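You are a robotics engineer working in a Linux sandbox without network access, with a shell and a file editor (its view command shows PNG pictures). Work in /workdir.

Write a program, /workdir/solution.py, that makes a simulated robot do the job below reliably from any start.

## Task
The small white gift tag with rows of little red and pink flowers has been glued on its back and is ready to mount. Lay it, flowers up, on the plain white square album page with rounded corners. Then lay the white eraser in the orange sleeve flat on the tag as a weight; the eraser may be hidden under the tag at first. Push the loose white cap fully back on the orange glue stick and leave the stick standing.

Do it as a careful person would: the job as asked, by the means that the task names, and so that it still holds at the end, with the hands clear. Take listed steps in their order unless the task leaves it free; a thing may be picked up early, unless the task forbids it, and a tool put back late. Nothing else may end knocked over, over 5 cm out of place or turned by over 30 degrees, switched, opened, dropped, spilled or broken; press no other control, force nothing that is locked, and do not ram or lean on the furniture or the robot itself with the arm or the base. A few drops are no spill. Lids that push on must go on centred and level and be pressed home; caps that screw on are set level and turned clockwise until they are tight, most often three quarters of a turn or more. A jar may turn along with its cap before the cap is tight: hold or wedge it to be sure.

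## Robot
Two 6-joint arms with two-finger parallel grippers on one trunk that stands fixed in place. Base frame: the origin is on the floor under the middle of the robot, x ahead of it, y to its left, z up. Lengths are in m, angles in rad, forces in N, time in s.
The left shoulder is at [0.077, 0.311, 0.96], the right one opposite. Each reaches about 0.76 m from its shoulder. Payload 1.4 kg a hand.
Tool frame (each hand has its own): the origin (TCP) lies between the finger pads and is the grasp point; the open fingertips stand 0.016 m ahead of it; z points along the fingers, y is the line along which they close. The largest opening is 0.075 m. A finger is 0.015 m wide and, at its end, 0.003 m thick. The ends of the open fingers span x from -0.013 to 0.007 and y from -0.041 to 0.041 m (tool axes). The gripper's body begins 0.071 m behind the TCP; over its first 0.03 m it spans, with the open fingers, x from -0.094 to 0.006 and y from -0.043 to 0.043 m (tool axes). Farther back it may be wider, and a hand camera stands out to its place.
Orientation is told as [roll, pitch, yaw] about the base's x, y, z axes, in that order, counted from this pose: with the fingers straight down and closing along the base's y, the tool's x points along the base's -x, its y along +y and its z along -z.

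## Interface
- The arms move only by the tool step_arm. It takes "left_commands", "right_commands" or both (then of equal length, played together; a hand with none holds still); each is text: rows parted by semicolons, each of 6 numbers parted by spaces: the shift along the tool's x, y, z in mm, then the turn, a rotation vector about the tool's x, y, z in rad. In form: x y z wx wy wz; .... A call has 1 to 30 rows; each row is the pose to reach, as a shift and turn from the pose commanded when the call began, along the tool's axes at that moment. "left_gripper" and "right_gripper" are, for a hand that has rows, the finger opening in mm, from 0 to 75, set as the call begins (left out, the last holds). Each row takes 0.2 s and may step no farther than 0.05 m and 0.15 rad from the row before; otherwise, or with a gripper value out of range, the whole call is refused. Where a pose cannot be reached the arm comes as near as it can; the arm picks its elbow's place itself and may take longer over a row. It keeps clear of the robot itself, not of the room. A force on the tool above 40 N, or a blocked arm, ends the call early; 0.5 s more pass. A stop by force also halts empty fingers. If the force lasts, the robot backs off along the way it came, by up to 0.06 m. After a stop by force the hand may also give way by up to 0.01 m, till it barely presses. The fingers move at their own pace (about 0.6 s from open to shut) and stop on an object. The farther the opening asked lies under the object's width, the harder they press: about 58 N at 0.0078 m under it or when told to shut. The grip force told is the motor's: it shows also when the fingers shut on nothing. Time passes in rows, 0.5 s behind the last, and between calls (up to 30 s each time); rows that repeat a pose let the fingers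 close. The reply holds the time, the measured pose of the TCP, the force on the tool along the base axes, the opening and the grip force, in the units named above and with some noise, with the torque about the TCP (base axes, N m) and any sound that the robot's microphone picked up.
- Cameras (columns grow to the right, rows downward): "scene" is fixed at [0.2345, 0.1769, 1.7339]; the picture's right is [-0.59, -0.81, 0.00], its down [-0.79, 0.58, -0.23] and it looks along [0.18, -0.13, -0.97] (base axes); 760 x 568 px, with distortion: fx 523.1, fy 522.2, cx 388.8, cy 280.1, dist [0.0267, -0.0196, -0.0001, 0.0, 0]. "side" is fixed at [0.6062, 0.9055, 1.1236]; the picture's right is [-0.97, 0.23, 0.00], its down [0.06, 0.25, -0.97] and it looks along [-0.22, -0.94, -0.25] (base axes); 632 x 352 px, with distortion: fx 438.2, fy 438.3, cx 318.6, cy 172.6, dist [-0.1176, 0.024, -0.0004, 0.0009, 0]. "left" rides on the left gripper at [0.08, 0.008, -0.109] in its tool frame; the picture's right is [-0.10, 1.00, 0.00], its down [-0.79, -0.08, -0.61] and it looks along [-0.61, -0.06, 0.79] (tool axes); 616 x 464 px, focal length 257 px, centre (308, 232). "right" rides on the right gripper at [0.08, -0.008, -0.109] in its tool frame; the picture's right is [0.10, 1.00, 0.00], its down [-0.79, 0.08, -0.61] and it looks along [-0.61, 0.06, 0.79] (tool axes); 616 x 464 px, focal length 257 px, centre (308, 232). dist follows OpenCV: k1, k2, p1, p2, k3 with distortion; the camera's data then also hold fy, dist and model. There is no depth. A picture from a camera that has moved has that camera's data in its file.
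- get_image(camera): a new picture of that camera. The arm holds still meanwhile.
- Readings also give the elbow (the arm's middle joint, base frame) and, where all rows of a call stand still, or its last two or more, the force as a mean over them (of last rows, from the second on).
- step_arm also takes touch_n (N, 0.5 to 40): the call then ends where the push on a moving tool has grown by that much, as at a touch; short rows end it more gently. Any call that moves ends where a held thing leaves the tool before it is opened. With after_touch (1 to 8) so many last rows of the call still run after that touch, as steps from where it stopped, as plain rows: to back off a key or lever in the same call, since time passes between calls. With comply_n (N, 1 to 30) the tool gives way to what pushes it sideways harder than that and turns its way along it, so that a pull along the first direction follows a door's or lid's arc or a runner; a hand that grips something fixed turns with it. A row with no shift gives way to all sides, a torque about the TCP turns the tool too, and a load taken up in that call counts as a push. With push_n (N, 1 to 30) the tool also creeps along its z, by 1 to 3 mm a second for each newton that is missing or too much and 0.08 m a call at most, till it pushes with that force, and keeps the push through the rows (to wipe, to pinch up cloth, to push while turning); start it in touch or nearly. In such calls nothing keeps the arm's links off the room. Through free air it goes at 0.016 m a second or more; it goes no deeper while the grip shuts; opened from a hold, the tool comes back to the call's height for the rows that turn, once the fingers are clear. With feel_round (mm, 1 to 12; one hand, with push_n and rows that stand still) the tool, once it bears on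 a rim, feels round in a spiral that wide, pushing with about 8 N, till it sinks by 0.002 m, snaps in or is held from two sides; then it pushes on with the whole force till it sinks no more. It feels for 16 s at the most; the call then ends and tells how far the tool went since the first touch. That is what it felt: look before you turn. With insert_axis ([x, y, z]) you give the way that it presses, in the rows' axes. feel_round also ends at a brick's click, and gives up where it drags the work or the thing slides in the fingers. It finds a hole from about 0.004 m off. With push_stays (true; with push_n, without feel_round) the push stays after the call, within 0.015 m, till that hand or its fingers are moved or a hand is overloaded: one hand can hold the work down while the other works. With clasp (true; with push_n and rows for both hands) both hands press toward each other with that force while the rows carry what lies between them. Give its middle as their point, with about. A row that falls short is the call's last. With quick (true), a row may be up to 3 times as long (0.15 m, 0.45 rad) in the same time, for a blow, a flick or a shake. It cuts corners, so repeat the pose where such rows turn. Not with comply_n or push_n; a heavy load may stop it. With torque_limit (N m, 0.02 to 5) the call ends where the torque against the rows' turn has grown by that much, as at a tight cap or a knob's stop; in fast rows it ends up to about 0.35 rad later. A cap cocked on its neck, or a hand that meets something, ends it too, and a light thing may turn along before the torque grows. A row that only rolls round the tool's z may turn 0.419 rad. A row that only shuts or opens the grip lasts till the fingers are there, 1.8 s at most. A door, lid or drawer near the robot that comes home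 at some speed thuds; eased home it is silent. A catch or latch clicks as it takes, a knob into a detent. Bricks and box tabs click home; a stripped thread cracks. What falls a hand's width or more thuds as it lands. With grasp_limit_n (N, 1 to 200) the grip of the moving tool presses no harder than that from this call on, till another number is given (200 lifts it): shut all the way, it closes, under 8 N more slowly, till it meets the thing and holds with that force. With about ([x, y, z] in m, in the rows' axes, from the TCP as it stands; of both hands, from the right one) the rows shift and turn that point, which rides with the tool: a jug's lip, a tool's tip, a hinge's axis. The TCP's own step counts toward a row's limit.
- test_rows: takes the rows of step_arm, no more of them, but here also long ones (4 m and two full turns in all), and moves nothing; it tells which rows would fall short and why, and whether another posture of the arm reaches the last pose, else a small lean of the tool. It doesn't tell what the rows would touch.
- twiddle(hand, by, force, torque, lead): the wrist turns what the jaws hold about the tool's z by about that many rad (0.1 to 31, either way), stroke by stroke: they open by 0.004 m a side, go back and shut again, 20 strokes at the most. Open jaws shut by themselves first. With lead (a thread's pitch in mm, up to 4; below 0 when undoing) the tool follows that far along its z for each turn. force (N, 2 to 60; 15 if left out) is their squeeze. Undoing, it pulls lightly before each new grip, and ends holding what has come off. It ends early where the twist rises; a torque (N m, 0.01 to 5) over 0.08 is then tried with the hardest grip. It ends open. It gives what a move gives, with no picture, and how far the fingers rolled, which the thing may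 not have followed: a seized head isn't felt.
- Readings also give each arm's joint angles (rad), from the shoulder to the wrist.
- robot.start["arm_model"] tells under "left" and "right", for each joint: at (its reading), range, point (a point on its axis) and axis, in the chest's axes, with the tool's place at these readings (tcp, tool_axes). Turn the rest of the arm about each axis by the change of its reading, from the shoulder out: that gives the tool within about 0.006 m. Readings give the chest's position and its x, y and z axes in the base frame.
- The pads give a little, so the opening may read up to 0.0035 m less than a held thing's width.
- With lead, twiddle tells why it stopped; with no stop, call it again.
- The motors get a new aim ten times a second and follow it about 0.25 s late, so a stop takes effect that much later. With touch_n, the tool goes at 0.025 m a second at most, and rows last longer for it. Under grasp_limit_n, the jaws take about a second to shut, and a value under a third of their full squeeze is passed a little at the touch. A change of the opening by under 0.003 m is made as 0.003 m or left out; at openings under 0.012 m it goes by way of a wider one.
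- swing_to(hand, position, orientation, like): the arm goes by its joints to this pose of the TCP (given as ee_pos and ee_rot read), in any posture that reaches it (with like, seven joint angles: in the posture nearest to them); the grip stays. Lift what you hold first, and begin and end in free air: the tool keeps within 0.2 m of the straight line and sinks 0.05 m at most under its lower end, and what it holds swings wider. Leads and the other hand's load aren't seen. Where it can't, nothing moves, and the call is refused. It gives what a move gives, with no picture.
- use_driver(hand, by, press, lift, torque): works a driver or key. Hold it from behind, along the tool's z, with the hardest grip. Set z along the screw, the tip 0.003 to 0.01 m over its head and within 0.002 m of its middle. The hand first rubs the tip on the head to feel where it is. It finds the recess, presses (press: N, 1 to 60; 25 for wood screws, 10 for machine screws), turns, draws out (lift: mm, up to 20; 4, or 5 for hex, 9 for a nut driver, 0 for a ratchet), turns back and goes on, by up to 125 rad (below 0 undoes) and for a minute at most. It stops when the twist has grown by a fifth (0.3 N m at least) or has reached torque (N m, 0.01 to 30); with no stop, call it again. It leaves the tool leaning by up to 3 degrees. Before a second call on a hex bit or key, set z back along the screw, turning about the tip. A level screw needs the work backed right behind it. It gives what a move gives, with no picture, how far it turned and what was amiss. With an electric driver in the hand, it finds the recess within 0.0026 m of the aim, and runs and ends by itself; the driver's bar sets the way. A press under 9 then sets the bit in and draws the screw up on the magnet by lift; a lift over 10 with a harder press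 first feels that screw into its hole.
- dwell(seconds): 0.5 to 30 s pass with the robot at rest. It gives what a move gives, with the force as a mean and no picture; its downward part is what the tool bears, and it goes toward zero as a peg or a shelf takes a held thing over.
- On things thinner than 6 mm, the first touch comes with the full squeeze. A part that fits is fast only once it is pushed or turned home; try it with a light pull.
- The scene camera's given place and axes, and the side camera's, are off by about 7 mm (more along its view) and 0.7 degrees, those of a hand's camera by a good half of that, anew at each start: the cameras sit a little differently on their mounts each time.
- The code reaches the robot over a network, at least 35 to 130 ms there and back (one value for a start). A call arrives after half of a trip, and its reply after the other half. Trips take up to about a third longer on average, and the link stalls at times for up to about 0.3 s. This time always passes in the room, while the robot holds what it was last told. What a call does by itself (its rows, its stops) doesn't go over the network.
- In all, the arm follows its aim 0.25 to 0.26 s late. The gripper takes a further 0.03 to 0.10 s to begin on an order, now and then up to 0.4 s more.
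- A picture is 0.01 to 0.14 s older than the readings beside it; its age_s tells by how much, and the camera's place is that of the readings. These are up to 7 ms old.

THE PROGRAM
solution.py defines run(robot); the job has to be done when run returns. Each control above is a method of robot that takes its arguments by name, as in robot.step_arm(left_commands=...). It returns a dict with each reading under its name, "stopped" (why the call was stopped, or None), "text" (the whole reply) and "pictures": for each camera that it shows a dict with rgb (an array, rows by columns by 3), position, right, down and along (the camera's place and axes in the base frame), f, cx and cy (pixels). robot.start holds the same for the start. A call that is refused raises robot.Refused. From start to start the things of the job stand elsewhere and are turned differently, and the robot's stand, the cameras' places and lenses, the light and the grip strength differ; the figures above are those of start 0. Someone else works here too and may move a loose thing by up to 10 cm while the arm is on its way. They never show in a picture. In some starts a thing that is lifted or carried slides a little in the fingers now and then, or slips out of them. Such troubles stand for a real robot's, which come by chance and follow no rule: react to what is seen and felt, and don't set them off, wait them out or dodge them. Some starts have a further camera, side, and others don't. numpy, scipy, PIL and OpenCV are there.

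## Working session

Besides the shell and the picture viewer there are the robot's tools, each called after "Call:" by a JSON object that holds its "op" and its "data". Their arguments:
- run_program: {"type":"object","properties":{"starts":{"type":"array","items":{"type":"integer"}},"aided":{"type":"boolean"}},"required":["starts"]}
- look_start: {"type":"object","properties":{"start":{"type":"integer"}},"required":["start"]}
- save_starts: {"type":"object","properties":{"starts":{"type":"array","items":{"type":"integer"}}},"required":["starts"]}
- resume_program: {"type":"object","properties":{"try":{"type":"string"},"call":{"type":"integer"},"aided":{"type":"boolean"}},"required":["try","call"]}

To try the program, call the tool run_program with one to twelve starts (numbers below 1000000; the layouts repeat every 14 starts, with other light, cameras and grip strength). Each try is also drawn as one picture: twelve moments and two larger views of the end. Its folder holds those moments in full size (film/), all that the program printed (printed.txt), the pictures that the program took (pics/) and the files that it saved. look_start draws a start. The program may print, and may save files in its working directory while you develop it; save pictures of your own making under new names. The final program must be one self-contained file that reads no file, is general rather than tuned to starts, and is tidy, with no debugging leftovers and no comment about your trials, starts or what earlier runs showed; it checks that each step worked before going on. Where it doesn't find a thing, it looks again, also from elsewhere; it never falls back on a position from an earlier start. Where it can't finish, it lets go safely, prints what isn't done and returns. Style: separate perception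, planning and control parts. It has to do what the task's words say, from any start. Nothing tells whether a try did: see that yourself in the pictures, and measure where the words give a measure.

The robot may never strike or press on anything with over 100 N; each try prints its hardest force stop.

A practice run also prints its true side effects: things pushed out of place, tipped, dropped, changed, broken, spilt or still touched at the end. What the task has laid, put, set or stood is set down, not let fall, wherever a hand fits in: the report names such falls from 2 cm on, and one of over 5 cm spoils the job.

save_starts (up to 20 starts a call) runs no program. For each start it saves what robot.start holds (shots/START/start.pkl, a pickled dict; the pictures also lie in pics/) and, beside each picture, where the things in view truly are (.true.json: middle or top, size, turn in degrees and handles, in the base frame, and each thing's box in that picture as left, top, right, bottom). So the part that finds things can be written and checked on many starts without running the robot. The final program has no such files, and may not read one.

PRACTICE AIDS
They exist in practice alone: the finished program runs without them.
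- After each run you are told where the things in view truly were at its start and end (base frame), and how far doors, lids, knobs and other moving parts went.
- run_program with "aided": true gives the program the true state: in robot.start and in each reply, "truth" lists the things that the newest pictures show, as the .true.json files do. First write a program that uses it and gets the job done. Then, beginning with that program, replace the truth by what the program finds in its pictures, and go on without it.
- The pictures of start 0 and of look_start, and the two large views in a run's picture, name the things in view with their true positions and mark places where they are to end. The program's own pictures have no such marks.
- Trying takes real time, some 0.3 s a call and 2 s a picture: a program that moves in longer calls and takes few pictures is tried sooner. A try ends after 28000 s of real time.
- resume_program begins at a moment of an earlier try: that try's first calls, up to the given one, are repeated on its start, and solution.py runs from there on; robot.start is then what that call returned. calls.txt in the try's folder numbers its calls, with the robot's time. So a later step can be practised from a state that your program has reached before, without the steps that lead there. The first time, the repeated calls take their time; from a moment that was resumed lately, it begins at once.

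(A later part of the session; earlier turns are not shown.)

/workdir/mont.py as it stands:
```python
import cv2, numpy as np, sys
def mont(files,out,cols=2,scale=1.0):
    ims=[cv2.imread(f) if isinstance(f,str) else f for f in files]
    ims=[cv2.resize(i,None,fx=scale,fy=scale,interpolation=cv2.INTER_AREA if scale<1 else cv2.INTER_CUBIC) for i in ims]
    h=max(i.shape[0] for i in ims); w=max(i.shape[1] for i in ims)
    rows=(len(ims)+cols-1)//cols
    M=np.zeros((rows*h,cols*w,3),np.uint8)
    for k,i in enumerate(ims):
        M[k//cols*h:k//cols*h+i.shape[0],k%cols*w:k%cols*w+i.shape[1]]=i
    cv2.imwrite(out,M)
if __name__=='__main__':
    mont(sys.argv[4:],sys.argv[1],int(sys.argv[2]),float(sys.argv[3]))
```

```bash
cd /workdir; cat src/00_geometry.py src/10_vision.py src/20_shapes.py
```

```text
"""Mount the floral tag on the album page, weigh it down with the eraser and cap the glue stick.

Parts: geometry, perception (pictures to poses), planning (poses to hand poses), control (hand
poses to motion) and the job's steps. Poses are 4 x 4 matrices in the base frame; lengths are in m.
"""
from contextlib import suppress
from copy import copy
from functools import cached_property
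from itertools import combinations, compress, product

import cv2
import numpy as np
from scipy import ndimage
from scipy.spatial.transform import Rotation

# ======================================================================================
# Geometry
# ======================================================================================

MM = 0.001
DEG = np.pi / 180
UP = np.array([0.0, 0.0, 1.0])
FINGERS_DOWN = np.diag([-1.0, 1.0, -1.0])


def unit(vector):
    vector = np.asarray(vector, float)
    return vector / np.maximum(np.linalg.norm(vector, axis=-1, keepdims=True), 1e-12)


def turn(rotation_vector):
    """The rotation matrix of a rotation vector; turn_of goes the other way."""
    return cv2.Rodrigues(np.array(rotation_vector, float))[0]


def turn_of(rotation):
    return Rotation.from_matrix(rotation).as_rotvec()


def make_pose(position=(0, 0, 0), rotation=np.eye(3)):
    pose = np.eye(4)
    pose[:3, :3], pose[:3, 3] = rotation, position
    return pose


def inverse(pose):
    return make_pose(-pose[:3, :3].T @ pose[:3, 3], pose[:3, :3].T)


def apply(pose, points):
    return np.asarray(points, float) @ pose[:3, :3].T + pose[:3, 3]


def shifted(pose, shift):
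    return make_pose(pose[:3, 3] + shift, pose[:3, :3])


def nudged(pose, step):
    """The pose shifted by step[:3] and turned about its own origin by step[3:]."""
    return make_pose(pose[:3, 3] + step[:3], turn(step[3:]) @ pose[:3, :3])


def step_between(start, end):
    """The step that nudges one pose to the other."""
    return np.r_[end[:3, 3] - start[:3, 3], turn_of(end[:3, :3] @ start[:3, :3].T)]


def between(start, end, count):
    """Evenly spaced poses after the start, up to and with the end."""
    return [nudged(start, step_between(start, end) * (k + 1) / count) for k in range(count)]


def steps_needed(start, end, longest_shift, longest_turn):
    shift, rotation = np.linalg.norm(step_between(start, end).reshape(2, 3), axis=1)
    return int(max(shift / longest_shift, rotation / longest_turn)) + 1


def axes_from(z_axis, y_hint):
    z = unit(z_axis)
    y = unit(y_hint - z * np.dot(y_hint, z))
    return np.column_stack([np.cross(y, z), y, z])


def heading(angle):
    """The level unit vector at this angle from the x axis; bearing goes the other way."""
    return np.array([np.cos(angle), np.sin(angle), 0.0])


def bearing(vector):
    return np.arctan2(vector[1], vector[0])


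def wrapped(angle, period=2 * np.pi):
    return (angle + period / 2) % period - period / 2


def flat_pose(position, yaw=0.0):
    return make_pose(position, turn(UP * yaw))


def yaw_of(pose):
    return bearing(pose[:3, 0])


def level_distance(first, second):
    return np.hypot(*(np.asarray(first)[:2] - np.asarray(second)[:2]))


class Trouble(Exception):
    """A step could not be carried out as planned."""


# ======================================================================================
# Perception: cameras and outline fitting
# ======================================================================================

FAINT_EDGE, FIRM_EDGE = 2.0, 5.0    # grey levels per pixel


class View:
    """A picture together with its camera, whose tilt and height are in some doubt."""

    def __init__(self, picture, pose=None, lean_doubt=0.7 * DEG, rise_doubt=12 * MM):
        self.rgb = picture["rgb"].astype(np.float32)
        self.lean_doubt, self.rise_doubt = lean_doubt, rise_doubt
        self.pose = camera_pose(picture) if pose is None else pose
        self.focal = np.array([picture["f"], picture.get("fy", picture["f"])], float)
        self.centre = np.array([picture["cx"], picture["cy"]], float) - 0.5
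        self.distortion = np.array(picture.get("dist", np.zeros(5)), float)
        self.hidden = np.zeros(self.rgb.shape[:2], bool)
        self._tones, self._slopes = {}, {}

    @cached_property
    def smooth(self):
        return cv2.GaussianBlur(self.rgb, (0, 0), 0.6)

    @cached_property
    def patches(self):
        return Patches(self)

    def project(self, points):
        local = apply(inverse(self.pose), points)
        x, y = (local[..., i] / np.maximum(local[..., 2], 0.005) for i in (0, 1))
        k1, k2, p1, p2, k3 = self.distortion
        r2 = np.minimum(x * x + y * y, 1.5)
        radial = 1 + r2 * (k1 + r2 * (k2 + r2 * k3))
        bent = np.stack([x * radial + 2 * p1 * x * y + p2 * (r2 + 2 * x * x),
                         y * radial + p1 * (r2 + 2 * y * y) + 2 * p2 * x * y], -1)
        return bent * self.focal + self.centre

    def on_level(self, pixels, height):
        """The points at this height that the pixels show."""
        plain = (np.asarray(pixels, float).reshape(-1, 1, 2) - self.centre) / self.focal
        plain = cv2.undistortPoints(plain, np.eye(3), self.distortion)[:, 0]
        rays = np.c_[plain, np.ones(len(plain))] @ self.pose[:3, :3].T
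        eye = self.pose[:3, 3]
        return eye + rays * ((height - eye[2]) / np.minimum(rays[:, 2:], -1e-3))

    def shows(self, pixels, border=3):
        rows, columns = self.hidden.shape
        u, v = np.round(pixels[..., 0]).astype(int), np.round(pixels[..., 1]).astype(int)
        inside = (u >= border) & (u < columns - border) & (v >= border) & (v < rows - border)
        return inside & ~self.hidden[v.clip(0, rows - 1), u.clip(0, columns - 1)]

    def hide(self, points, margin=3):
        """Marks the convex hull of the points as covered by something else."""
        mask = np.zeros(self.hidden.shape, np.uint8)
        hull = cv2.convexHull(self.project(points).clip(-4000, 4000).round().astype(np.int32))
        cv2.fillConvexPoly(mask, hull, 1)
        self.hidden |= cv2.dilate(mask, np.ones((2 * margin + 1,) * 2, np.uint8)) > 0

    def tone(self, name):
        """The picture as channels in which the inside of an outline stands out."""
        if name not in self._tones:
            red, green, blue = cv2.split(self.rgb)
            grey = (red + green + blue) / 3
            self._tones[name] = {"light": lambda: grey[..., None],
                                 "dark": lambda: -grey[..., None],
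                                 "red": lambda: red[..., None],
                                 "not blue": lambda: -blue[..., None],
                                 "orange": lambda: (0.6 * red + 0.4 * green - blue)[..., None],
                                 "any": lambda: self.rgb / np.sqrt(3)}[name]()
        return self._tones[name]

    def slopes(self, name):
        """How a tone changes from column to column and from row to row."""
        if name not in self._slopes:
            blurred = ndimage.gaussian_filter(self.tone(name), (1.5, 1.5, 0))
            self._slopes[name] = np.gradient(blurred, axis=(1, 0))
        return self._slopes[name]

    def colours(self, points):
        """The colours at those of the points that the picture shows."""
        pixels = self.project(points)
        return sample(self.smooth, pixels[self.shows(pixels)])


def camera_pose(picture):
    return make_pose(picture["position"], axes_from(picture["along"], np.array(picture["down"])))


def sample(image, pixels):
    """Interpolated values of an image (rows, columns, channels) at an array of pixels."""
    where = [pixels[..., 1], pixels[..., 0]]
    return np.stack([ndimage.map_coordinates(image[..., c], where, order=1, mode="nearest")
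                     for c in range(image.shape[2])], -1)


class Outline:
    """Points on a thing's visible edges, in its own frame, with the edges' directions."""

    def __init__(self):
        self.points, self.tangents, self.outwards = (np.zeros((0, 3)) for _ in range(3))
        self.tones = np.zeros(0, "U8")

    def add(self, points, tangents, outwards, tone):
        self.points = np.vstack([self.points, points])
        self.tangents = np.vstack([self.tangents, np.broadcast_to(unit(tangents), points.shape)])
        self.outwards = np.vstack([self.outwards, np.broadcast_to(unit(outwards), points.shape)])
        self.tones = np.r_[self.tones, [tone] * len(points)]
        return self

    def line(self, start, end, outward, count, tone):
        start, end = np.array(start, float), np.array(end, float)
        shares = (np.arange(count)[:, None] + 1) / (count + 1)
        return self.add(start + shares * (end - start), end - start, outward, tone)

    def arc(self, radius, height, angles, outward, tone):
        """A part of a circle round the z axis; outward None means away from the axis."""
        spokes = np.c_[np.cos(angles), np.sin(angles), np.zeros(len(angles))]
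        return self.add(radius * spokes + height * UP, np.cross(UP, spokes),
                        spokes if outward is None else outward, tone)

    def seen(self, view, pose):
        """Places in the base frame, pixels and outward normals in the picture."""
        places = apply(pose, self.points)
        pixels = view.project(places)
        along = unit(view.project(apply(pose, self.points + 1e-4 * self.tangents)) - pixels)
        out = view.project(apply(pose, self.points + 1e-4 * self.outwards)) - pixels
        normals = along[:, ::-1] * [1, -1]
        return places, pixels, normals * np.where((normals * out).sum(1) < 0, -1, 1)[:, None]


def find_edges(view, pixels, normals, tones, reach):
    """Offset along each normal to the strongest edge within reach, and that edge's strength."""
    steps = np.arange(-reach - 2.5, reach + 2.6, 0.5)
    offsets, strengths = np.zeros(len(pixels)), np.zeros(len(pixels))
    for tone in set(tones):
        chosen = tones == tone
        normal = normals[chosen][:, None, None]
        across = np.array([-1.0, 0.0, 1.0])[None, None, :, None] * normal[..., ::-1] * [1, -1]
        grid = pixels[chosen][:, None, None] + steps[None, :, None, None] * normal + across
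        profile = sample(view.tone(tone), grid).mean(2)
        slope = -2 * ndimage.gaussian_filter1d(profile, 1.4, axis=1, order=1)
        slope = np.linalg.norm(slope, axis=2) if tone == "any" else slope[..., 0]
        peaks = (slope >= np.roll(slope, 1, 1)) & (slope >= np.roll(slope, -1, 1))
        favoured = peaks * np.sqrt(np.maximum(slope, 0)) * np.exp(-0.5 * (steps / reach) ** 2)
        best = favoured[:, 5:-5].argmax(1) + 5
        rows = np.arange(len(best))
        before, peak, after = (slope[rows, best + k] for k in (-1, 0, 1))
        vertex = (before - after) / np.minimum(before - 2 * peak + after, -1e-6)
        offsets[chosen] = steps[best] + 0.25 * vertex.clip(-1, 1)
        strengths[chosen] = peak * peaks[rows, best]
    return offsets, strengths


class Sighting:
    """A fitted pose. Support is the share of the visible outline that lies on edges, and
    quality the same with each point counted by how well it does."""

    def __init__(self, pose, support, quality, visible):
        self.pose, self.support, self.quality, self.visible = pose, support, quality, visible
        self.position = pose[:3, 3]


def fit_outline(view, shape, guess, doubt, reaches=(6, 4, 3, 2, 2, 2), prior=None, axes=np.eye(3)):
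    """Moves the shape from the guess onto the picture's edges, sought within ever fewer pixels.

    doubt holds the standard deviations of the prior pose along the axes: three shifts, three turns.
    """
    pose = guess
    prior = guess if prior is None else prior
    both = np.kron(np.eye(2), axes)
    stiffness = both @ np.diag(1 / np.square(doubt)) @ both.T
    for reach in reaches:
        outline = shape.outline(apply(inverse(pose), view.pose[:3, 3]))
        places, pixels, normals = outline.seen(view, pose)
        visible = view.shows(pixels)
        offsets, strengths = find_edges(view, pixels, normals, outline.tones, reach)
        edges = pixels + offsets[:, None] * normals
        trust = visible * np.clip(strengths / FIRM_EDGE, 0, 1) ** 2
        scatter = 0.3 if reach <= 2 else reach / 4
        for _ in range(3):
            places = apply(pose, outline.points)
            pixels = view.project(places)
            misses = ((edges - pixels) * normals).sum(1)
            pull = np.stack([((view.project(places + 1e-5 * axis) - pixels) * normals).sum(1)
                             for axis in np.eye(3)], 1) / 1e-5
            jacobian = np.c_[pull, np.cross(places - pose[:3, 3], pull)]
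            weights = trust / (1 + (misses / (1.5 * scatter)) ** 2) / scatter ** 2
            hessian = jacobian.T @ (jacobian * weights[:, None]) + stiffness
            force = jacobian.T @ (weights * misses) + stiffness @ step_between(pose, prior)
            pose = nudged(pose, np.linalg.solve(hessian, force))
    shares = (visible & (strengths > FAINT_EDGE)) / max(visible.sum(), 1)
    support, quality = shares @ (np.abs(misses) < 0.8), shares @ (1 / (1 + (misses / 0.4) ** 2))
    return Sighting(pose, support, quality, visible.mean())


def search_outline(view, shape, guess, radius, count=3):
    """The guess moved across the line of sight to the best matches within radius pixels."""
    outline = shape.outline(apply(inverse(guess), view.pose[:3, 3]))
    _, pixels, normals = outline.seen(view, guess)
    size = 2 * radius + 1
    score, seen = np.zeros((size, size), np.float32), np.zeros((size, size), np.float32)
    pad = radius + size
    shown = np.pad(~view.hidden, pad).astype(np.float32)
    for tone in set(outline.tones):
        slopes = [np.pad(slope, ((pad, pad), (pad, pad), (0, 0))) for slope in view.slopes(tone)]
        chosen = outline.tones == tone
        for (u, v), normal in zip(np.round(pixels[chosen]).astype(int) + size, normals[chosen]):
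            if not (0 <= u <= shown.shape[1] - size and 0 <= v <= shown.shape[0] - size):
                continue
            window = np.s_[v:v + size, u:u + size]
            across, down = slopes[0][window], slopes[1][window]
            rise = -(across * normal[0] + down * normal[1])
            rise = np.linalg.norm(rise, axis=2) if tone == "any" else rise[..., 0]
            total = np.sqrt((across ** 2 + down ** 2).sum(2))
            score += shown[window] * rise * np.abs(rise) / (total ** 2 + FAINT_EDGE ** 2)
            seen += shown[window]
    score /= np.maximum(seen, 0.7 * len(pixels))
    depth = apply(inverse(view.pose), guess[:3, 3])[2]
    matches = []
    for _ in range(count):
        v, u = np.unravel_index(score.argmax(), score.shape)
        slide = view.pose[:3, :2] @ (np.array([u - radius, v - radius]) / view.focal * depth)
        matches.append(shifted(guess, slide))
        cv2.circle(score, (int(u), int(v)), 6, -1.0, -1)
    return matches


# ======================================================================================
# Perception: the shapes of the things and of the fingers
# ======================================================================================

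TABLE = 0.76    # height of the table top


class Card:
    """A flat sheet round its origin, given by the straight stretches of its edge."""

    def __init__(self, stretches, tone):
        self.edge = Outline()
        self.corners = np.array([[*point, 0.0] for pair in stretches for point in pair]) * MM
        for start, end in zip(self.corners[::2], self.corners[1::2]):
            count = max(3, round(np.linalg.norm(end - start) / (3 * MM)))
            self.edge.line(start, end, np.cross(end - start, UP), count, tone)

    def outline(self, eye):
        return self.edge


def closed(corners):
    """The sides of a polygon."""
    return list(zip(corners, corners[1:] + corners[:1]))


# The tag's x axis points from its edge with the two clipped corners to its plain long edge.
FLOWERS_OFF_CENTRE = 3 * MM
TAG = Card(closed([(25, -34), (25, 34), (-14, 34), (-25, 25), (-25, -25), (-14, -34)]), "red")
PAGE = Card([((40, -33), (40, 33)), ((35, 38), (-35, 38)),
             ((-40, 33), (-40, -33)), ((-35, -38), (35, -38))], "light")
TABLE_EDGE = Card([((0, 150), (0, -150))], "any")    # its x axis points into the table


class Blocks:
    """Boxes along x, each (from, to, width, height, tone) in mm, round an axis at the given height.

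    Orange ones are sleeves: they have no end faces of their own.
    """

    def __init__(self, axis_height, blocks):
        self.axis_height, self.blocks = axis_height, blocks

    def outline(self, eye):
        outline, axes = Outline(), np.eye(3)
        faces = [(k, side * axes[k]) for k in range(3) for side in (1, -1)]
        for start, end, width, height, tone in self.blocks:
            middle = MM * np.array([(start + end) / 2, 0, self.axis_height])
            half = MM * np.array([end - start, width, height]) / 2
            facing = [normal @ (eye - middle) > half[k] and (k > 0 or tone != "orange")
                      for k, normal in faces]
            for (i, front), (j, back) in product(compress(faces, facing),
                                                 compress(faces, np.logical_not(facing))):
                if i != j and (tone == "orange" or max(front[0], back[0]) < 1):
                    centre, along = middle + (front + back) * half, np.cross(front, back) * half
                    count = max(2, round(np.linalg.norm(along) / (1.3 * MM)))
                    outline.line(centre - along, centre + along, front + back, count, tone)
        return outline


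# The eraser's x axis points from its bare end to its sleeve.
SLEEVE = Blocks(6, [(-8.7, 28.5, 22, 12, "orange")])
ERASER = Blocks(6, [*SLEEVE.blocks, (-31.2, -8.7, 21, 10.5, "light")])
ERASER_LENGTH = 62 * MM
ERASER_CORNERS = MM * np.array(list(product((-31, 31), (-11, 11), (0, 12))))


class Turned:
    """A round thing whose origin lies on its axis, at its foot by default; measures in mm.

    A wall runs from one (radius, height) to another and has a count of points and a tone. A rim has
    a (radius, height), the side of it that shows, the way out of the thing (1 is up) and a tone.
    """

    def __init__(self, walls, rims, origin=0.0):
        self.walls, self.rims, self.origin = walls, rims, origin

    def outline(self, eye):
        outline, toward, distance = Outline(), bearing(eye), np.hypot(*eye[:2]) / MM
        for low, high, count, tone in self.walls:
            graze = np.arccos(min(low[0] / distance, 0.95))
            for spoke in (heading(toward - graze), heading(toward + graze)):
                ends = [(radius * spoke + height * UP) * MM for radius, height in (low, high)]
                outline.line(*ends, spoke, count, tone)
        for (radius, height), side, outward, tone in self.rims:
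            angles = toward + (np.pi if side == "far" else 0) + np.linspace(-1.15, 1.15, 15)
            outline.arc(radius * MM, height * MM, angles, outward * UP, tone)
        outline.points -= self.origin * UP
        return outline


CAP_RADIUS, CAP_HEIGHT, NECK_TOP = 13.15 * MM, 33.5 * MM, 75.6 * MM
SEATED_DEPTH = 11.6 * MM    # how far the neck reaches into the cap when the cap is home
CAP_HULL = np.array([CAP_RADIUS * heading(angle) + height * UP
                     for angle in np.arange(16) * np.pi / 8 for height in (0, CAP_HEIGHT)])
BODY_WALLS = [((13.7, 0), (13.7, 8), 4, "light"), ((12.5, 11), (12.5, 59), 4, "any"),
              ((12.85, 61.5), (12.85, 64), 3, "light")]
BODY_RIMS = [((13.7, 0), "near", -1, "light"), ((13, 8.9), "near", -1, "not blue"),
             ((12.8, 62.1), "near", 1, "not blue")]
CAP = Turned([((13.15, 1), (12.9, 31), 15, "light")],
             [((13.1, 0), "near", -1, "light"), ((12.5, 33), "far", 1, "light")])
STICK = Turned(BODY_WALLS + [((11.4, 67), (11.4, 75), 8, "light")],
               BODY_RIMS + [((11.5, 75.6), "near", -1, "light"), ((11.5, 75.6), "far", 1, "light")])
CAPPED_STICK = Turned(BODY_WALLS + [((13.15, 65), (12.9, 95), 15, "light")],
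                      BODY_RIMS + [((12.5, 97), "far", 1, "light")])
BODY_FROM_NECK = Turned(BODY_WALLS, BODY_RIMS, origin=NECK_TOP)

FINGERTIP = 15.5 * MM
# One finger's edge as the hand camera sees it: along the pad, round the tip, back along the
# outside. Tool axes, with y counted outward from the pad.
FINGER_EDGE = MM * np.array([[-36.9, 0, -27.7], [-7.2, 0, 15.0], [5.2, 0, 15.2], [5.8, 2.6, 15.6],
                             [6.0, 7.4, -11.8], [6.2, 20.8, -44.4]])
# The room that the tag takes between the shut fingers, in the tool's axes.
PINCHED_TAG = MM * np.array(list(product((-42, 42), (-2.5, 2.5), (10, 62))))


class Fingers:
    """Both fingers at an opening: their outline, and convex hulls of them and of the palm."""

    def __init__(self, opening):
        self.edge, self.hulls = Outline(), []
        for side in (1, -1):
            corners = (FINGER_EDGE + [0, opening / 2, 0]) * [1, side, 1]
            outwards = [(0, -side, 0), (0, -side, 0), (0, 0, 1), (0, side, 0), (0, side, 0)]
            for k, count in enumerate((10, 3, 2, 7, 10)):
                self.edge.line(corners[k], corners[k + 1], outwards[k], count, "dark")
            root = MM * np.array([[6, 0, -66], [6, 29, -64], [-65, 0, -64], [-65, 18, -64]])
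            root = (root + [0, opening / 2, 0]) * [1, side, 1]
            self.hulls += [corners[:5], np.vstack([corners[[0, 4, 5]], root])]
        self.hulls.append(MM * np.array([[x, y, z] for x in (7, -94) for y in (-50, 50)
                                         for z in (-62, -120)]))

    def outline(self, eye):
        return self.edge


def fit_mount(picture, told_mount, opening):
    """A hand camera's real pose in the tool frame, from how it sees the open fingers."""
    view, fingers = View(picture, told_mount), Fingers(opening)
    doubt = np.r_[[4 * MM] * 3, [0.2 * DEG] * 3]
    fits = [fit_outline(view, fingers, guess, doubt, (8, 6, 4, 3, 2, 2), np.eye(4))
            for guess in search_outline(view, fingers, np.eye(4), 22)]
    return inverse(max(fits, key=lambda fit: fit.support).pose) @ view.pose
```

```bash
cd /workdir; cat src/40_kinematics.py src/60_control.py; cat dev/x13.py; cat dev/hooks.py; cat dev/show.py
```

```text
# ======================================================================================
# Planning: the arm's kinematics and their calibration
# ======================================================================================

class Kinematics:
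    """Forward and inverse kinematics of one arm over its six moving joints."""

    def __init__(self, start, side):
        model = start["arm_model"][side]
        limits = np.array(model["range"])
        self.moving = limits[:, 1] > limits[:, 0]
        self.low, self.high = limits[self.moving].T
        self.rest = np.array(model["at"])[self.moving]
        chest = make_pose(start["chest position"], np.array(start["chest axes"]).T)
        self.points = apply(chest, np.array(model["point"])[self.moving])
        self.axes = unit(np.array(model["axis"])[self.moving] @ chest[:3, :3].T)
        tool_axes = Rotation.from_matrix(np.array(model["tool_axes"]).T).as_matrix()
        self.tool = chest @ make_pose(model["tcp"], tool_axes)
        self.base = self.points[0]

    def chain(self, joints):
        """The tool's pose, and a point and the axis of each joint."""
        motion, points, axes = np.eye(4), [], []
        for point, axis, angle in zip(self.points, self.axes, joints - self.rest):
            points.append(apply(motion, point))
            axes.append(motion[:3, :3] @ axis)
            rotation = turn(axis * angle)
            motion = motion @ make_pose(point - rotation @ point, rotation)
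        return motion @ self.tool, np.array(points), np.array(axes)

    def forward(self, joints):
        return self.chain(joints)[0]

    def jacobian(self, joints, point=(0, 0, 0)):
        """The tool's pose, and how the joints shift and turn a point that rides with it."""
        tool, points, axes = self.chain(joints)
        return tool, np.c_[np.cross(axes, apply(tool, point) - points), axes].T

    def solve(self, goal, near):
        """The joint angles near the given ones that come closest to the goal, and their miss."""
        joints, weights = np.array(near, float), np.array([1, 1, 1, 0.3, 0.3, 0.3])
        for _ in range(40):
            tool, jacobian = self.jacobian(joints)
            miss, jacobian = step_between(tool, goal) * weights, jacobian * weights[:, None]
            step = np.linalg.solve(jacobian.T @ jacobian + 1e-4 * np.eye(6), jacobian.T @ miss)
            step *= min(1.0, 0.4 / max(np.abs(step).max(), 1e-9))
            moved = np.clip(joints + step, self.low, self.high)
            if np.abs(moved - joints).max() < 2e-5:
                break
            joints = moved
        return joints, np.linalg.norm(miss)

    def margin(self, joints):
        """How far the joints are from their limits and the elbow from being stretched out."""
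        return min((joints - self.low).min(), (self.high - joints).min(), (joints[2] - 0.45) / 2)

    def posture(self, goal):
        """The usual posture for a pose and its margin, which is negative out of reach."""
        swivel = bearing(goal[:3, 3] - self.base) * self.axes[0, 2]
        seed = np.array([swivel, 0.6, 1.5, 0.4, np.pi / 2, 0])
        tool, _, axes = self.chain(seed)
        seed[5] = np.clip(step_between(tool, goal)[3:] @ axes[5], -1.9, 1.9)
        joints, miss = self.solve(goal, seed)
        return joints, self.margin(joints) if miss < 0.5 * MM else -miss

    def corrected(self, offsets, shift):
        """The same arm with these offsets added to its joints' readings, and shifted as a whole."""
        other = copy(self)
        other.rest = self.rest - offsets
        other.points, other.tool = self.points + shift, shifted(self.tool, shift)
        return other


class Calibration:
    """A Kalman filter for an arm's reading errors: an offset for each joint, and a shift.

    The offsets are large at the wrist only, and in the start posture the tool is nearly in place.
    """

    DOUBT = np.r_[np.array([0.4, 0.4, 0.4, 3, 3, 3]) * DEG, 20 * MM, 20 * MM, 20 * MM]
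    DRIFT = np.r_[np.array([0.05, 0.1, 0.1, 0.3, 0.3, 0.3]) * DEG, 0, 0, 1 * MM]

    def __init__(self, motors):
        self.motors = self.kinematics = motors
        self.errors, self.covariance = np.zeros(9), np.diag(self.DOUBT ** 2)
        self.update(self.sensitivity(motors.rest)[:3], np.zeros(3), np.full(3, 2 * MM))

    def sensitivity(self, joints, point=(0, 0, 0)):
        """How the errors shift and turn a point that rides with the tool."""
        return np.c_[self.kinematics.jacobian(joints, point)[1], np.eye(6, 3)]

    def update(self, rows, misses, noise):
        spread = self.covariance @ rows.T
        gain = spread @ np.linalg.inv(rows @ spread + np.diag(noise ** 2))
        self.errors += gain @ misses
        self.covariance += np.diag(self.DRIFT ** 2) - gain @ spread.T
        self.kinematics = self.motors.corrected(self.errors[:6], self.errors[6:])

    def level_by(self, joints, seen, height, tilt_too):
        """Learns from a thing that stands upright at this height, and gives its pose anew."""
        relative = inverse(self.kinematics.forward(joints)) @ seen
        misses = np.r_[height - seen[2, 3], np.cross(seen[:3, 2], UP)[:2]]
        noise = np.r_[0.1 * MM, [0.25 * DEG if tilt_too else 90 * DEG] * 2]
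        self.update(self.sensitivity(joints, relative[:3, 3])[2:5], misses, noise)
        say("    level miss %.1f" % (misses[0] / MM), misses[1:] / DEG, "errors", (self.errors / np.repeat([DEG, MM], [6, 3])).round(1))  # DEV
        return self.kinematics.forward(joints) @ relative

    def doubts(self, joints):
        """How far the tool's tilt and its height may be off."""
        rows = self.sensitivity(joints)
        spread = np.sqrt(np.diag(rows @ self.covariance @ rows.T))
        return spread[3:5].max() + 0.6 * DEG, spread[2] + 1.5 * MM

# ======================================================================================
# Control
# ======================================================================================

JOINT_STIFFNESS = np.array([80.0, 80.0, 80.0, 10.0, 10.0, 10.0])    # N m per rad
MOST_ROWS, LONGEST_SHIFT, LONGEST_TURN = 30, 0.045, 0.14            # of a call, and of its rows


class Arm:
    """One arm with its gripper and camera. It leads each joint by that joint's friction."""

    def __init__(self, robot, side):
        self.robot, self.side = robot, side
        self.motors = Kinematics(robot.start, side)    # the arm as its readings tell it
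        self.calibration = Calibration(self.motors)
        self.reading = self.joints = self.opening = None
        self.parked, self.sounds = False, ""
        self.load = None      # the pose of what the fingers hold, in the tool frame
        self.source = None    # the tool's pose where it took that
        self.read(robot.start)
        self.aim = self.reading
        picture = robot.start["pictures"][side]
        self.mount = fit_mount(picture, inverse(self.reading) @ camera_pose(picture), self.opening)

    def read(self, reply):
        def reading(name):
            return np.array(reply[f"{self.side}_{name}"], float)

        rotation = Rotation.from_euler("xyz", reading("ee_rot")).as_matrix() @ FINGERS_DOWN
        self.reading = make_pose(reading("ee_pos"), rotation)
        joints = reading("joint angles")[self.motors.moving]
        self.joints = self.motors.solve(self.reading, joints)[0]
        self.opening = float(reading("width"))
        self.sounds += str(reply.get("heard", ""))

    def order(self, control, aim, **arguments):
        """Calls one of the robot's controls, which is to leave the hand with this aim."""
        try:
            reply = control(**arguments)
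        except self.robot.Refused as refusal:
            raise Trouble(f"the {self.side} arm refused a move ({refusal})") from refusal
        self.read(reply)
        self.aim, self.parked = aim, False
        record(self, reply)  # DEV
        if reply["stopped"]:
            self.aim = self.reading
            if "held thing left" in reply["stopped"]:
                self.load = None
            raise Trouble(f"the {self.side} arm did not get through ({reply['stopped']})")

    @property
    def kinematics(self):
        """The arm as it really is, as far as the camera has shown."""
        return self.calibration.kinematics

    @property
    def pose(self):
        return self.kinematics.forward(self.joints)

    def look(self):
        """A view from the hand's camera with the fingers left out."""
        picture = self.robot.get_image(camera=self.side)["pictures"][self.side]
        view = View(picture, self.pose @ self.mount, *self.calibration.doubts(self.joints))
        keep(view, picture, self)  # DEV
        for hull in Fingers(self.opening).hulls:
            view.hide(apply(self.pose, hull), 2)
        return view

    def friction(self):
        """How far each joint trails its aim; the shoulder's share grows with its load."""
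        wrist = self.kinematics.chain(self.joints)[1][3]
        reach = level_distance(wrist, self.kinematics.base)
        return np.array([2.5, 4 + 27 * reach, 6.0, 4.0, 4.5, 4.5]) * 1e-3

    def play(self, aims, opening=None, **options):
        """Commands these poses, one to a row."""
        path = []
        for last, aim in zip([self.aim, *aims], aims):
            path += between(last, aim, steps_needed(last, aim, LONGEST_SHIFT, LONGEST_TURN))
        if opening is not None:
            options[f"{self.side}_gripper"] = opening / MM
        for first in range(0, len(path), MOST_ROWS):
            poses = path[first:first + MOST_ROWS]
            rows = [step_between(np.eye(4), inverse(self.aim) @ pose) for pose in poses]
            options[f"{self.side}_commands"] = "; ".join(
                "%.3f %.3f %.3f %.6f %.6f %.6f" % (*row[:3] / MM, *row[3:]) for row in rows)
            self.order(self.robot.step_arm, poses[-1], **options)

    def follow(self, poses, hold=0, **options):
        """Leads the tool through these poses, and holds the last for so many rows."""
        friction, joints, aims = self.friction(), self.joints, []
        lead = np.zeros(6)
        for pose in poses:
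            following = self.kinematics.solve(pose, joints)[0]
            lead = np.clip(lead + (following - joints) / 0.002 * friction, -friction, friction)
            joints = following
            aims.append(self.motors.forward(joints + lead))
        self.play(aims + aims[-1:] * hold, **options)

    def move(self, *goals, pace=0.012, **options):
        """Goes straight from goal to goal, by pace metres a row."""
        path = [self.pose]
        for goal in goals:
            path += between(path[-1], goal, steps_needed(path[-1], goal, pace, 0.08))
        self.follow(path[1:], **options)

    def lift(self, height, **options):
        self.move(shifted(self.pose, height * UP), **options)

    def settle(self, goal, tolerance, point=(0, 0, 0), tries=6):
        """Corrects until the tool's point lies within the tolerance (level, upward) of the goal.

        Where the hand rests on something, the goal is raised a little.
        """
        for _ in range(tries):
            before = apply(self.pose, point)
            miss = apply(goal, point) - before
            if np.hypot(*miss[:2]) <= tolerance[0] and abs(miss[2]) <= tolerance[1]:
                return
            self.move(goal, pace=0.005)
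            progress = np.linalg.norm(apply(self.pose, point) - before)
            if np.linalg.norm(miss) > 3 * MM and progress < 0.5 * MM:
                goal = shifted(goal, 1.5 * MM * UP)
                self.move(shifted(goal, 2 * MM * UP), pace=0.005)
                res("  rests")  # DEV
        if np.linalg.norm(apply(goal, point) - apply(self.pose, point)) > 6 * MM:
            raise Trouble(f"the {self.side} hand does not get to its place")

    def press(self, poses, point, force):
        """Takes these poses while it pushes straight down through the tool's point, by leading the
        soft joints beyond them."""
        joints, goals = self.joints, []
        lead = self.friction() * [0, 0.8, 0.4, 0, 0, 0]
        for pose in poses:
            joints = self.kinematics.solve(pose, joints)[0]
            torques = self.kinematics.jacobian(joints, point)[1][:3].T @ (-force * UP)
            goals.append(joints + torques / JOINT_STIFFNESS + lead)
        start = self.motors.solve(self.aim, self.joints)[0]
        ramp = [start + (goals[0] - start) * share for share in (0.25, 0.5, 0.75)]
        self.play([self.motors.forward(aim) for aim in ramp + goals + goals[-1:]])

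    def grip(self, opening, rows=2, **options):
        self.play([self.aim] * rows, opening, **options)

    def swing(self, pose):
        """Goes through free air by the joints and comes to rest."""
        joints = self.kinematics.posture(pose)[0]
        goal = self.motors.forward(joints)
        like = np.zeros(len(self.motors.moving))
        like[self.motors.moving] = joints
        angles = Rotation.from_matrix(goal[:3, :3] @ FINGERS_DOWN).as_euler("xyz")
        self.order(self.robot.swing_to, goal, hand=self.side, position=goal[:3, 3].tolist(),
                   orientation=angles.tolist(), like=like.tolist())
        self.play([goal])

    def aloft(self, pose):
        """The pose raised to the safe height, and drawn back where the arm's reach asks for it."""
        raised = shifted(pose, max(0, SAFE_HEIGHT - pose[2, 3]) * UP)
        inward = unit((self.kinematics.base - pose[:3, 3]) * [1, 1, 0])
        options = [shifted(raised, back * inward) for back in (0, 0.02, 0.04, 0.07)]
        return next((near for near in options if self.kinematics.posture(near)[1] > 0), raised)

    def climb(self):
        if self.pose[2, 3] < SAFE_HEIGHT - 0.02:
            self.move(self.aloft(self.pose))

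    def travel(self, pose):
        """Goes to a pose by way of the safe height."""
        self.climb()
        self.swing(self.aloft(pose))
        if pose[2, 3] < SAFE_HEIGHT - 0.01:
            self.move(pose, hold=1)

    def park(self):
        """Takes the hand out of the other arm's and the scene camera's way."""
        if not self.parked:
            self.climb()
            self.swing(make_pose([0.27, 0.47 if self.side == "left" else -0.47, 1.0], FINGERS_DOWN))
            self.parked = True

# the tag is dropped on the way; only the tag step runs
PAGES=[(501,-4),(464,-14),(594,105),(531,76),(586,-77),(452,8),(531,-38),(446,28),(571,95),(499,16),(482,-49),(523,34),(674,-7),(559,62)]
_lay=TagStep.lay; _n=[0]
def lay(s):
    _n[0]+=1
    if _n[0]==1:
        arm=s.arm; d=(s.scene.places[PAGE_KIND][:3,3]-np.array(_TRUTH['eraser']['centre']))*[1,1,0]; L=np.linalg.norm(d)
        arm.move(shifted(arm.pose,d/L*max(.075,L*.5-.01)),hold=1); arm.grip(30*MM,4); arm.move(shifted(arm.pose,[-.02,0,0])); arm.grip(0,5); arm.look(); res('INJECT drop',true_all(arm.robot))
    _lay(s)
TagStep.lay=lay
def run(robot):
    robot = spy(robot)
    scene, left, right = Scene(robot), Arm(robot, "left"), Arm(robot, "right")
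    clear_away(right); TagStep(scene, left).carry_out(); clear_away(left); scene.survey(); res("END", true_all(robot))

import pickle as _pickle
np.set_printoptions(precision=2, suppress=True, linewidth=170)
_PICS, _MOVES = [], []
def say(*a):
    with open("dev.txt", "a") as f: print(*a, file=f)
def record(arm, reply):
    arm.force = np.array(reply[arm.side + "_force"])
    if hasattr(arm, "aim"):
        _MOVES.append((arm.side, reply["t"], arm.aim, arm.pose, arm.joints, arm.force, arm.opening))
        arm.raw = reply; arm.torque = np.array(reply[arm.side + "_wrist_torque"]); arm.lead = arm.motors.solve(arm.aim, arm.joints)[0] - arm.joints
        say("   ", arm.side[0], "t %.1f" % reply["t"], "p", (arm.pose[:3, 3] / MM).round(1), "lag", (step_between(arm.reading, arm.aim)[:3] / MM).round(1),
            "lead", (arm.lead * 1e3).round(0), "F", arm.force, "w %.1f" % (arm.opening / MM), "g", reply[arm.side + "_grip_force"], reply["stopped"] or "", reply.get("heard", ""))
        extra = [l for l in reply["text"].splitlines() if not l.startswith(("left", "right", "chest", "t:"))]
        if extra: say("    TEXT", extra)
def keep(view, picture, arm=None):
    k = len(_PICS); _PICS.append(1)
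    say("    PIC", k, arm.side if arm else "scene")
    with open("pics.pkl", "ab") as f:
        _pickle.dump(dict(truth={n: t for n, t in _LAST.items() if n in ('floral tag', 'album page', 'eraser', 'glue stick', 'glue stick cap')}, picture=picture, pose=view.pose, side=arm and arm.side, tool=arm and arm.pose, joints=arm and arm.joints, opening=arm and arm.opening, mount=arm and arm.mount, load=arm and arm.load, doubts=(view.lean_doubt, view.rise_doubt)), f)
def truth(r): return {t["name"]: t for t in r["truth"]}
def peek(robot, cam, names=None):
    r = robot.get_image(camera=cam); keep(View(r["pictures"][cam]), r["pictures"][cam])
    for n, t in truth(r).items():
        if names and n in names: say("    TRUE", n, t["centre"], t.get("size"), t.get("yaw"), t.get("tilt"), t.get("foot_top_z"))
    return truth(r)
def hand_axes(yaw, dip, roll):
    z = np.cos(dip) * heading(yaw) - np.sin(dip) * UP
    return turn(z * roll) @ axes_from(z, heading(yaw + np.pi / 2))
def res(*a):
    say('RES',*a)
    with open('res.txt','a') as f: print(*a,file=f)
_TRUTH = {}
def note_truth(reply):
    global _LAST
    _LAST = {t["name"]: t for t in reply.get("truth", [])}; _TRUTH.update(_LAST)
def true_offset(robot, a, b):
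    if a not in _TRUTH or b not in _TRUTH: return ""
    return "true", (np.array(_TRUTH[a]["centre"]) - _TRUTH[b]["centre"]) / MM, _TRUTH[a]["yaw"], _TRUTH[b]["yaw"]
def true_all(robot):
    return " ".join("%s%s%s/%s" % (n.split()[-1], (np.array(_TRUTH[n]["centre"]) / MM).round().astype(int).tolist(), round(_TRUTH[n]["yaw"]), _TRUTH[n].get("tilt")) for n in ("floral tag", "album page", "eraser", "glue stick", "glue stick cap") if n in _TRUTH).replace(", ", ",")
def true_cap(robot):
    if "truth" not in robot.start: return ""
    t=_LAST; c=t.get('glue stick cap'); st=t.get('glue stick'); return c and (c['centre'][2],c['tilt']),st and st['tilt']

class spy:
    def __init__(self, robot): self._r = robot
    def __getattr__(self, n): return getattr(self._r, n)
    def get_image(self, **k):
        reply = self._r.get_image(**k); note_truth(reply); return reply
from load import *
run=sys.argv[1]; P=pics(run); ks=[int(a) for a in sys.argv[3:]] or [k for k,p in enumerate(P) if p['side']]
sc=float(sys.argv[2]); ims=[]
for k in ks:
    im=P[k]['picture']['rgb'][...,::-1].copy()
    if P[k]['side']: im=im[70:400,110:510].copy()
    cv2.putText(im,str(k),(5,20),0,.7,(0,255,0),2); ims.append(im)
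mont(ims,'v/a.png',max(1,min(len(ims),int(1300/(400*sc)))),sc)
```

```bash
cd /workdir; for s in 0 9 4; do echo == $s; cat runs/053_start$s/res.txt 2>/dev/null || find runs/053_start$s -name res.txt -exec cat {} \; ; done; ls runs/053_start9; cat dev/load.py
```

```text
== 0
INJECT drop tag[540,139,760]-92/0 page[501,-4,760]-84/0 eraser[551,260,766]-90/0 stick[564,-86,803]30/0 cap[490,-150,777]-90/0
TROUBLE the tag does not lie on the page tag[540,139,760]-92/0 page[501,-4,760]-84/0 eraser[551,260,766]-90/0 stick[564,-86,803]30/0 cap[490,-150,777]-90/0
  stroke 110 0 -1 edge [0.42 0.26 0.76] 1.00 tag[540,139,760]-92/0 page[501
  stroke 88 0 -1 edge [0.42 0.26 0.76] 1.00 tag[519,141,760]-92/0 page[501
  stroke 58 0 0 edge [0.42 0.26 0.76] 1.00 tag[489,142,760]-91/0 page[501
  stroke 37 0 0 edge [0.41 0.14 0.76] 1.00 tag[457,141,760]-90/0 page[501
  stroke 16 0 1 edge [0.4  0.14 0.76] 0.88 tag[432,139,760]-90/0 page[501
  stroke 7 0 0 edge [0.4  0.14 0.76] 0.65 tag[419,138,760]-90/0 page[501
TROUBLE the floral tag is not to be seen tag[260,142,0]-157/180 page[501,-4,760]-84/0 eraser[551,260,766]-90/0 stick[564,-86,803]30/0 cap[490,-150,777]-90/0
TROUBLE the floral tag is not to be seen tag[260,142,0]-157/180 page[501,-4,760]-84/0 eraser[551,260,766]-90/0 stick[564,-86,803]30/0 cap[490,-150,777]-90/0
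TROUBLE the floral tag is not to be seen tag[260,142,0]-157/180 page[501,-4,760]-84/0 eraser[551,260,766]-90/0 stick[564,-86,803]30/0 cap[490,-150,777]-90/0
TROUBLE the floral tag is not to be seen tag[260,142,0]-157/180 page[501,-4,760]-84/0 eraser[551,260,766]-90/0 stick[564,-86,803]30/0 cap[490,-150,777]-90/0
TROUBLE the floral tag is not to be seen tag[260,142,0]-157/180 page[501,-4,760]-84/0 eraser[551,260,766]-90/0 stick[564,-86,803]30/0 cap[490,-150,777]-90/0
END tag[260,142,0]-157/180 page[501,-4,760]-84/0 eraser[551,260,766]-90/0 stick[564,-86,803]30/0 cap[490,-150,777]-90/0
== 9
INJECT drop tag[462,142,760]-90/0 page[499,16,760]67/0 eraser[450,260,766]-90/0 stick[445,-126,803]-148/0 cap[390,-150,777]-90/0
TROUBLE the tag does not lie on the page tag[462,142,760]-90/0 page[499,16,760]67/0 eraser[450,260,766]-90/0 stick[445,-126,803]-148/0 cap[390,-150,777]-90/0
  stroke 133 0 0 edge [0.32 0.24 0.76] 1.00 tag[462,142,760]-90/0 page[499
  stroke 96 0 1 edge [0.32 0.24 0.76] 1.00 tag[425,142,760]-90/0 page[499
  stroke 58 0 1 edge [0.32 0.24 0.76] 1.00 tag[386,139,760]-90/0 page[499
  stroke 17 0 -1 edge [0.32 0.13 0.76] 0.87 tag[346,135,760]-92/0 page[499
  stroke 4 0 0 edge [0.32 0.13 0.76] 0.89 tag[333,130,760]-90/0 page[499
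  stroke -1 0 1 edge [0.32 0.12 0.76] 0.83 tag[327,128,760]-90/0 page[499
TROUBLE the left hand does not get to its place tag[327,128,760]-90/0 page[499,16,760]67/0 eraser[450,260,766]-90/0 stick[445,-126,803]-148/0 cap[390,-150,777]-90/0
  stroke -1 0 1 edge [0.32 0.12 0.76] 0.86 tag[327,128,760]-90/0 page[499
TROUBLE the left hand does not get to its place tag[327,128,760]-90/0 page[499,16,760]67/0 eraser[450,260,766]-90/0 stick[445,-126,803]-148/0 cap[390,-150,777]-90/0
  stroke -1 0 1 edge [0.32 0.12 0.76] 0.83 tag[327,128,760]-90/0 page[499
TROUBLE the left hand does not get to its place tag[327,128,760]-90/0 page[499,16,760]67/0 eraser[450,260,766]-90/0 stick[445,-126,803]-148/0 cap[390,-150,777]-90/0
  stroke -1 0 1 edge [0.32 0.12 0.76] 0.83 tag[327,128,760]-90/0 page[499
TROUBLE the left hand does not get to its place tag[327,128,760]-90/0 page[499,16,760]67/0 eraser[450,260,766]-90/0 stick[445,-126,803]-148/0 cap[390,-150,777]-90/0
  stroke -1 0 1 edge [0.32 0.12 0.76] 0.83 tag[327,128,760]-90/0 page[499
  rests
TROUBLE the left hand does not get to its place tag[327,128,760]-90/0 page[499,16,760]67/0 eraser[450,260,766]-90/0 stick[445,-126,803]-148/0 cap[390,-150,777]-90/0
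END tag[327,128,760]-90/0 page[499,16,760]67/0 eraser[450,260,766]-90/0 stick[445,-126,803]-148/0 cap[390,-150,777]-90/0
== 4
INJECT drop tag[550,70,760]-97/0 page[586,-77,760]-80/0 eraser[500,210,766]-90/0 stick[453,-326,803]-100/0 cap[440,-200,777]-90/0
  rests
TROUBLE the tag does not lie on the page tag[550,70,760]-97/0 page[586,-77,760]-80/0 eraser[500,210,766]-90/0 stick[453,-326,803]-100/0 cap[440,-200,777]-90/0
  stroke 167 0 -6 edge [0.38 0.2  0.76] 0.99 tag[550,70,760]-97/0 page[586,
  stroke 136 0 -1 edge [0.38 0.2  0.76] 0.99 tag[518,71,760]-92/0 page[586,
  stroke 99 0 1 edge [0.38 0.2  0.76] 0.99 tag[481,69,760]-90/0 page[586,
  stroke 59 0 0 edge [0.38 0.2  0.76] 0.99 tag[441,68,760]-91/0 page[586,
  stroke 22 0 0 edge [0.37 0.06 0.76] 1.00 tag[402,64,760]-91/0 page[586,
  stroke 18 0 0 edge [0.36 0.06 0.76] 1.00 tag[385,61,760]-90/0 page[586,
  stroke -9 0 0 edge [0.37 0.06 0.76] 0.78 tag[370,59,760]-90/0 page[586,
tag on page [ 6.05 -2.2 ] -10 ('true', array([6., 0., 1.]), -90.0, -80.0)
END tag[591,-77,761]-90/0 page[585,-77,760]-80/0 eraser[500,210,766]-90/0 stick[453,-326,803]-100/0 cap[440,-200,777]-90/0
calls.txt
dev.txt
film
film.png
pics
pics.pkl
printed.txt
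res.txt
solution.py
import glob,pickle,json,os,sys
_src=''.join(open(f).read() for f in sorted(glob.glob('/workdir/src/[0-9]*.py')))
exec(compile(_src,'all','exec'))
np.set_printoptions(precision=2,suppress=True,linewidth=170)
def start(s): return pickle.load(open(f'/workdir/shots/{s}/start.pkl','rb'))
def true_things(s):
    th={}
    for f in glob.glob(f'/workdir/shots/{s}/pics/*.true.json'):
        for t in json.load(open(f))['things']: th[t['name']]=t
    return th
def draw(view,items,scale=3,pad=25,box=None):
    im=cv2.resize(view.rgb.astype('uint8')[...,::-1],None,fx=scale,fy=scale,interpolation=cv2.INTER_CUBIC); allp=[]
    for k,(shape,pose) in enumerate(items):
        o=shape.outline(apply(inverse(pose),view.pose[:3,3])); _,px,n=o.seen(view,pose); allp.append(px)
        for p,ok in zip(px,view.shows(px)): cv2.circle(im,tuple(np.round((p+.5)*scale-.5).astype(int).clip(-9999,9999).tolist()),1,[(0,255,0),(255,255,0),(255,0,255),(0,255,255)][k%4] if ok else (0,0,255),-1)
    if box is None:
        a=np.vstack(allp); box=np.r_[a.min(0)-pad,a.max(0)+pad]
    b=(np.array(box).clip(0,None)*scale).astype(int)
    return im[b[1]:b[3],b[0]:b[2]]
sys.path.insert(0,'/workdir')
from mont import mont
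def record(*a): pass
def keep(*a): pass
def say(*a): pass
def res(*a): pass
def pics(run):
    out=[]
    with open(f'/workdir/runs/{run}/pics.pkl','rb') as f:
        while True:
            try: out.append(pickle.load(f))
            except EOFError: return out
def view_of(p):
    v=View(p['picture'],p['pose'])
    if p['side']:
        for hull in Fingers(p['opening']).hulls: v.hide(apply(p['tool'],hull),2)
    return v
def nominal_mount(side):
    sign = 1 if side == "left" else -1
    along, right = [-0.6092, -0.0597 * sign, 0.7908], [-0.0975 * sign, 0.9952, 0]
    return make_pose([0.08, 0.008 * sign, -0.109], axes_from(along, np.cross(along, right)))
```

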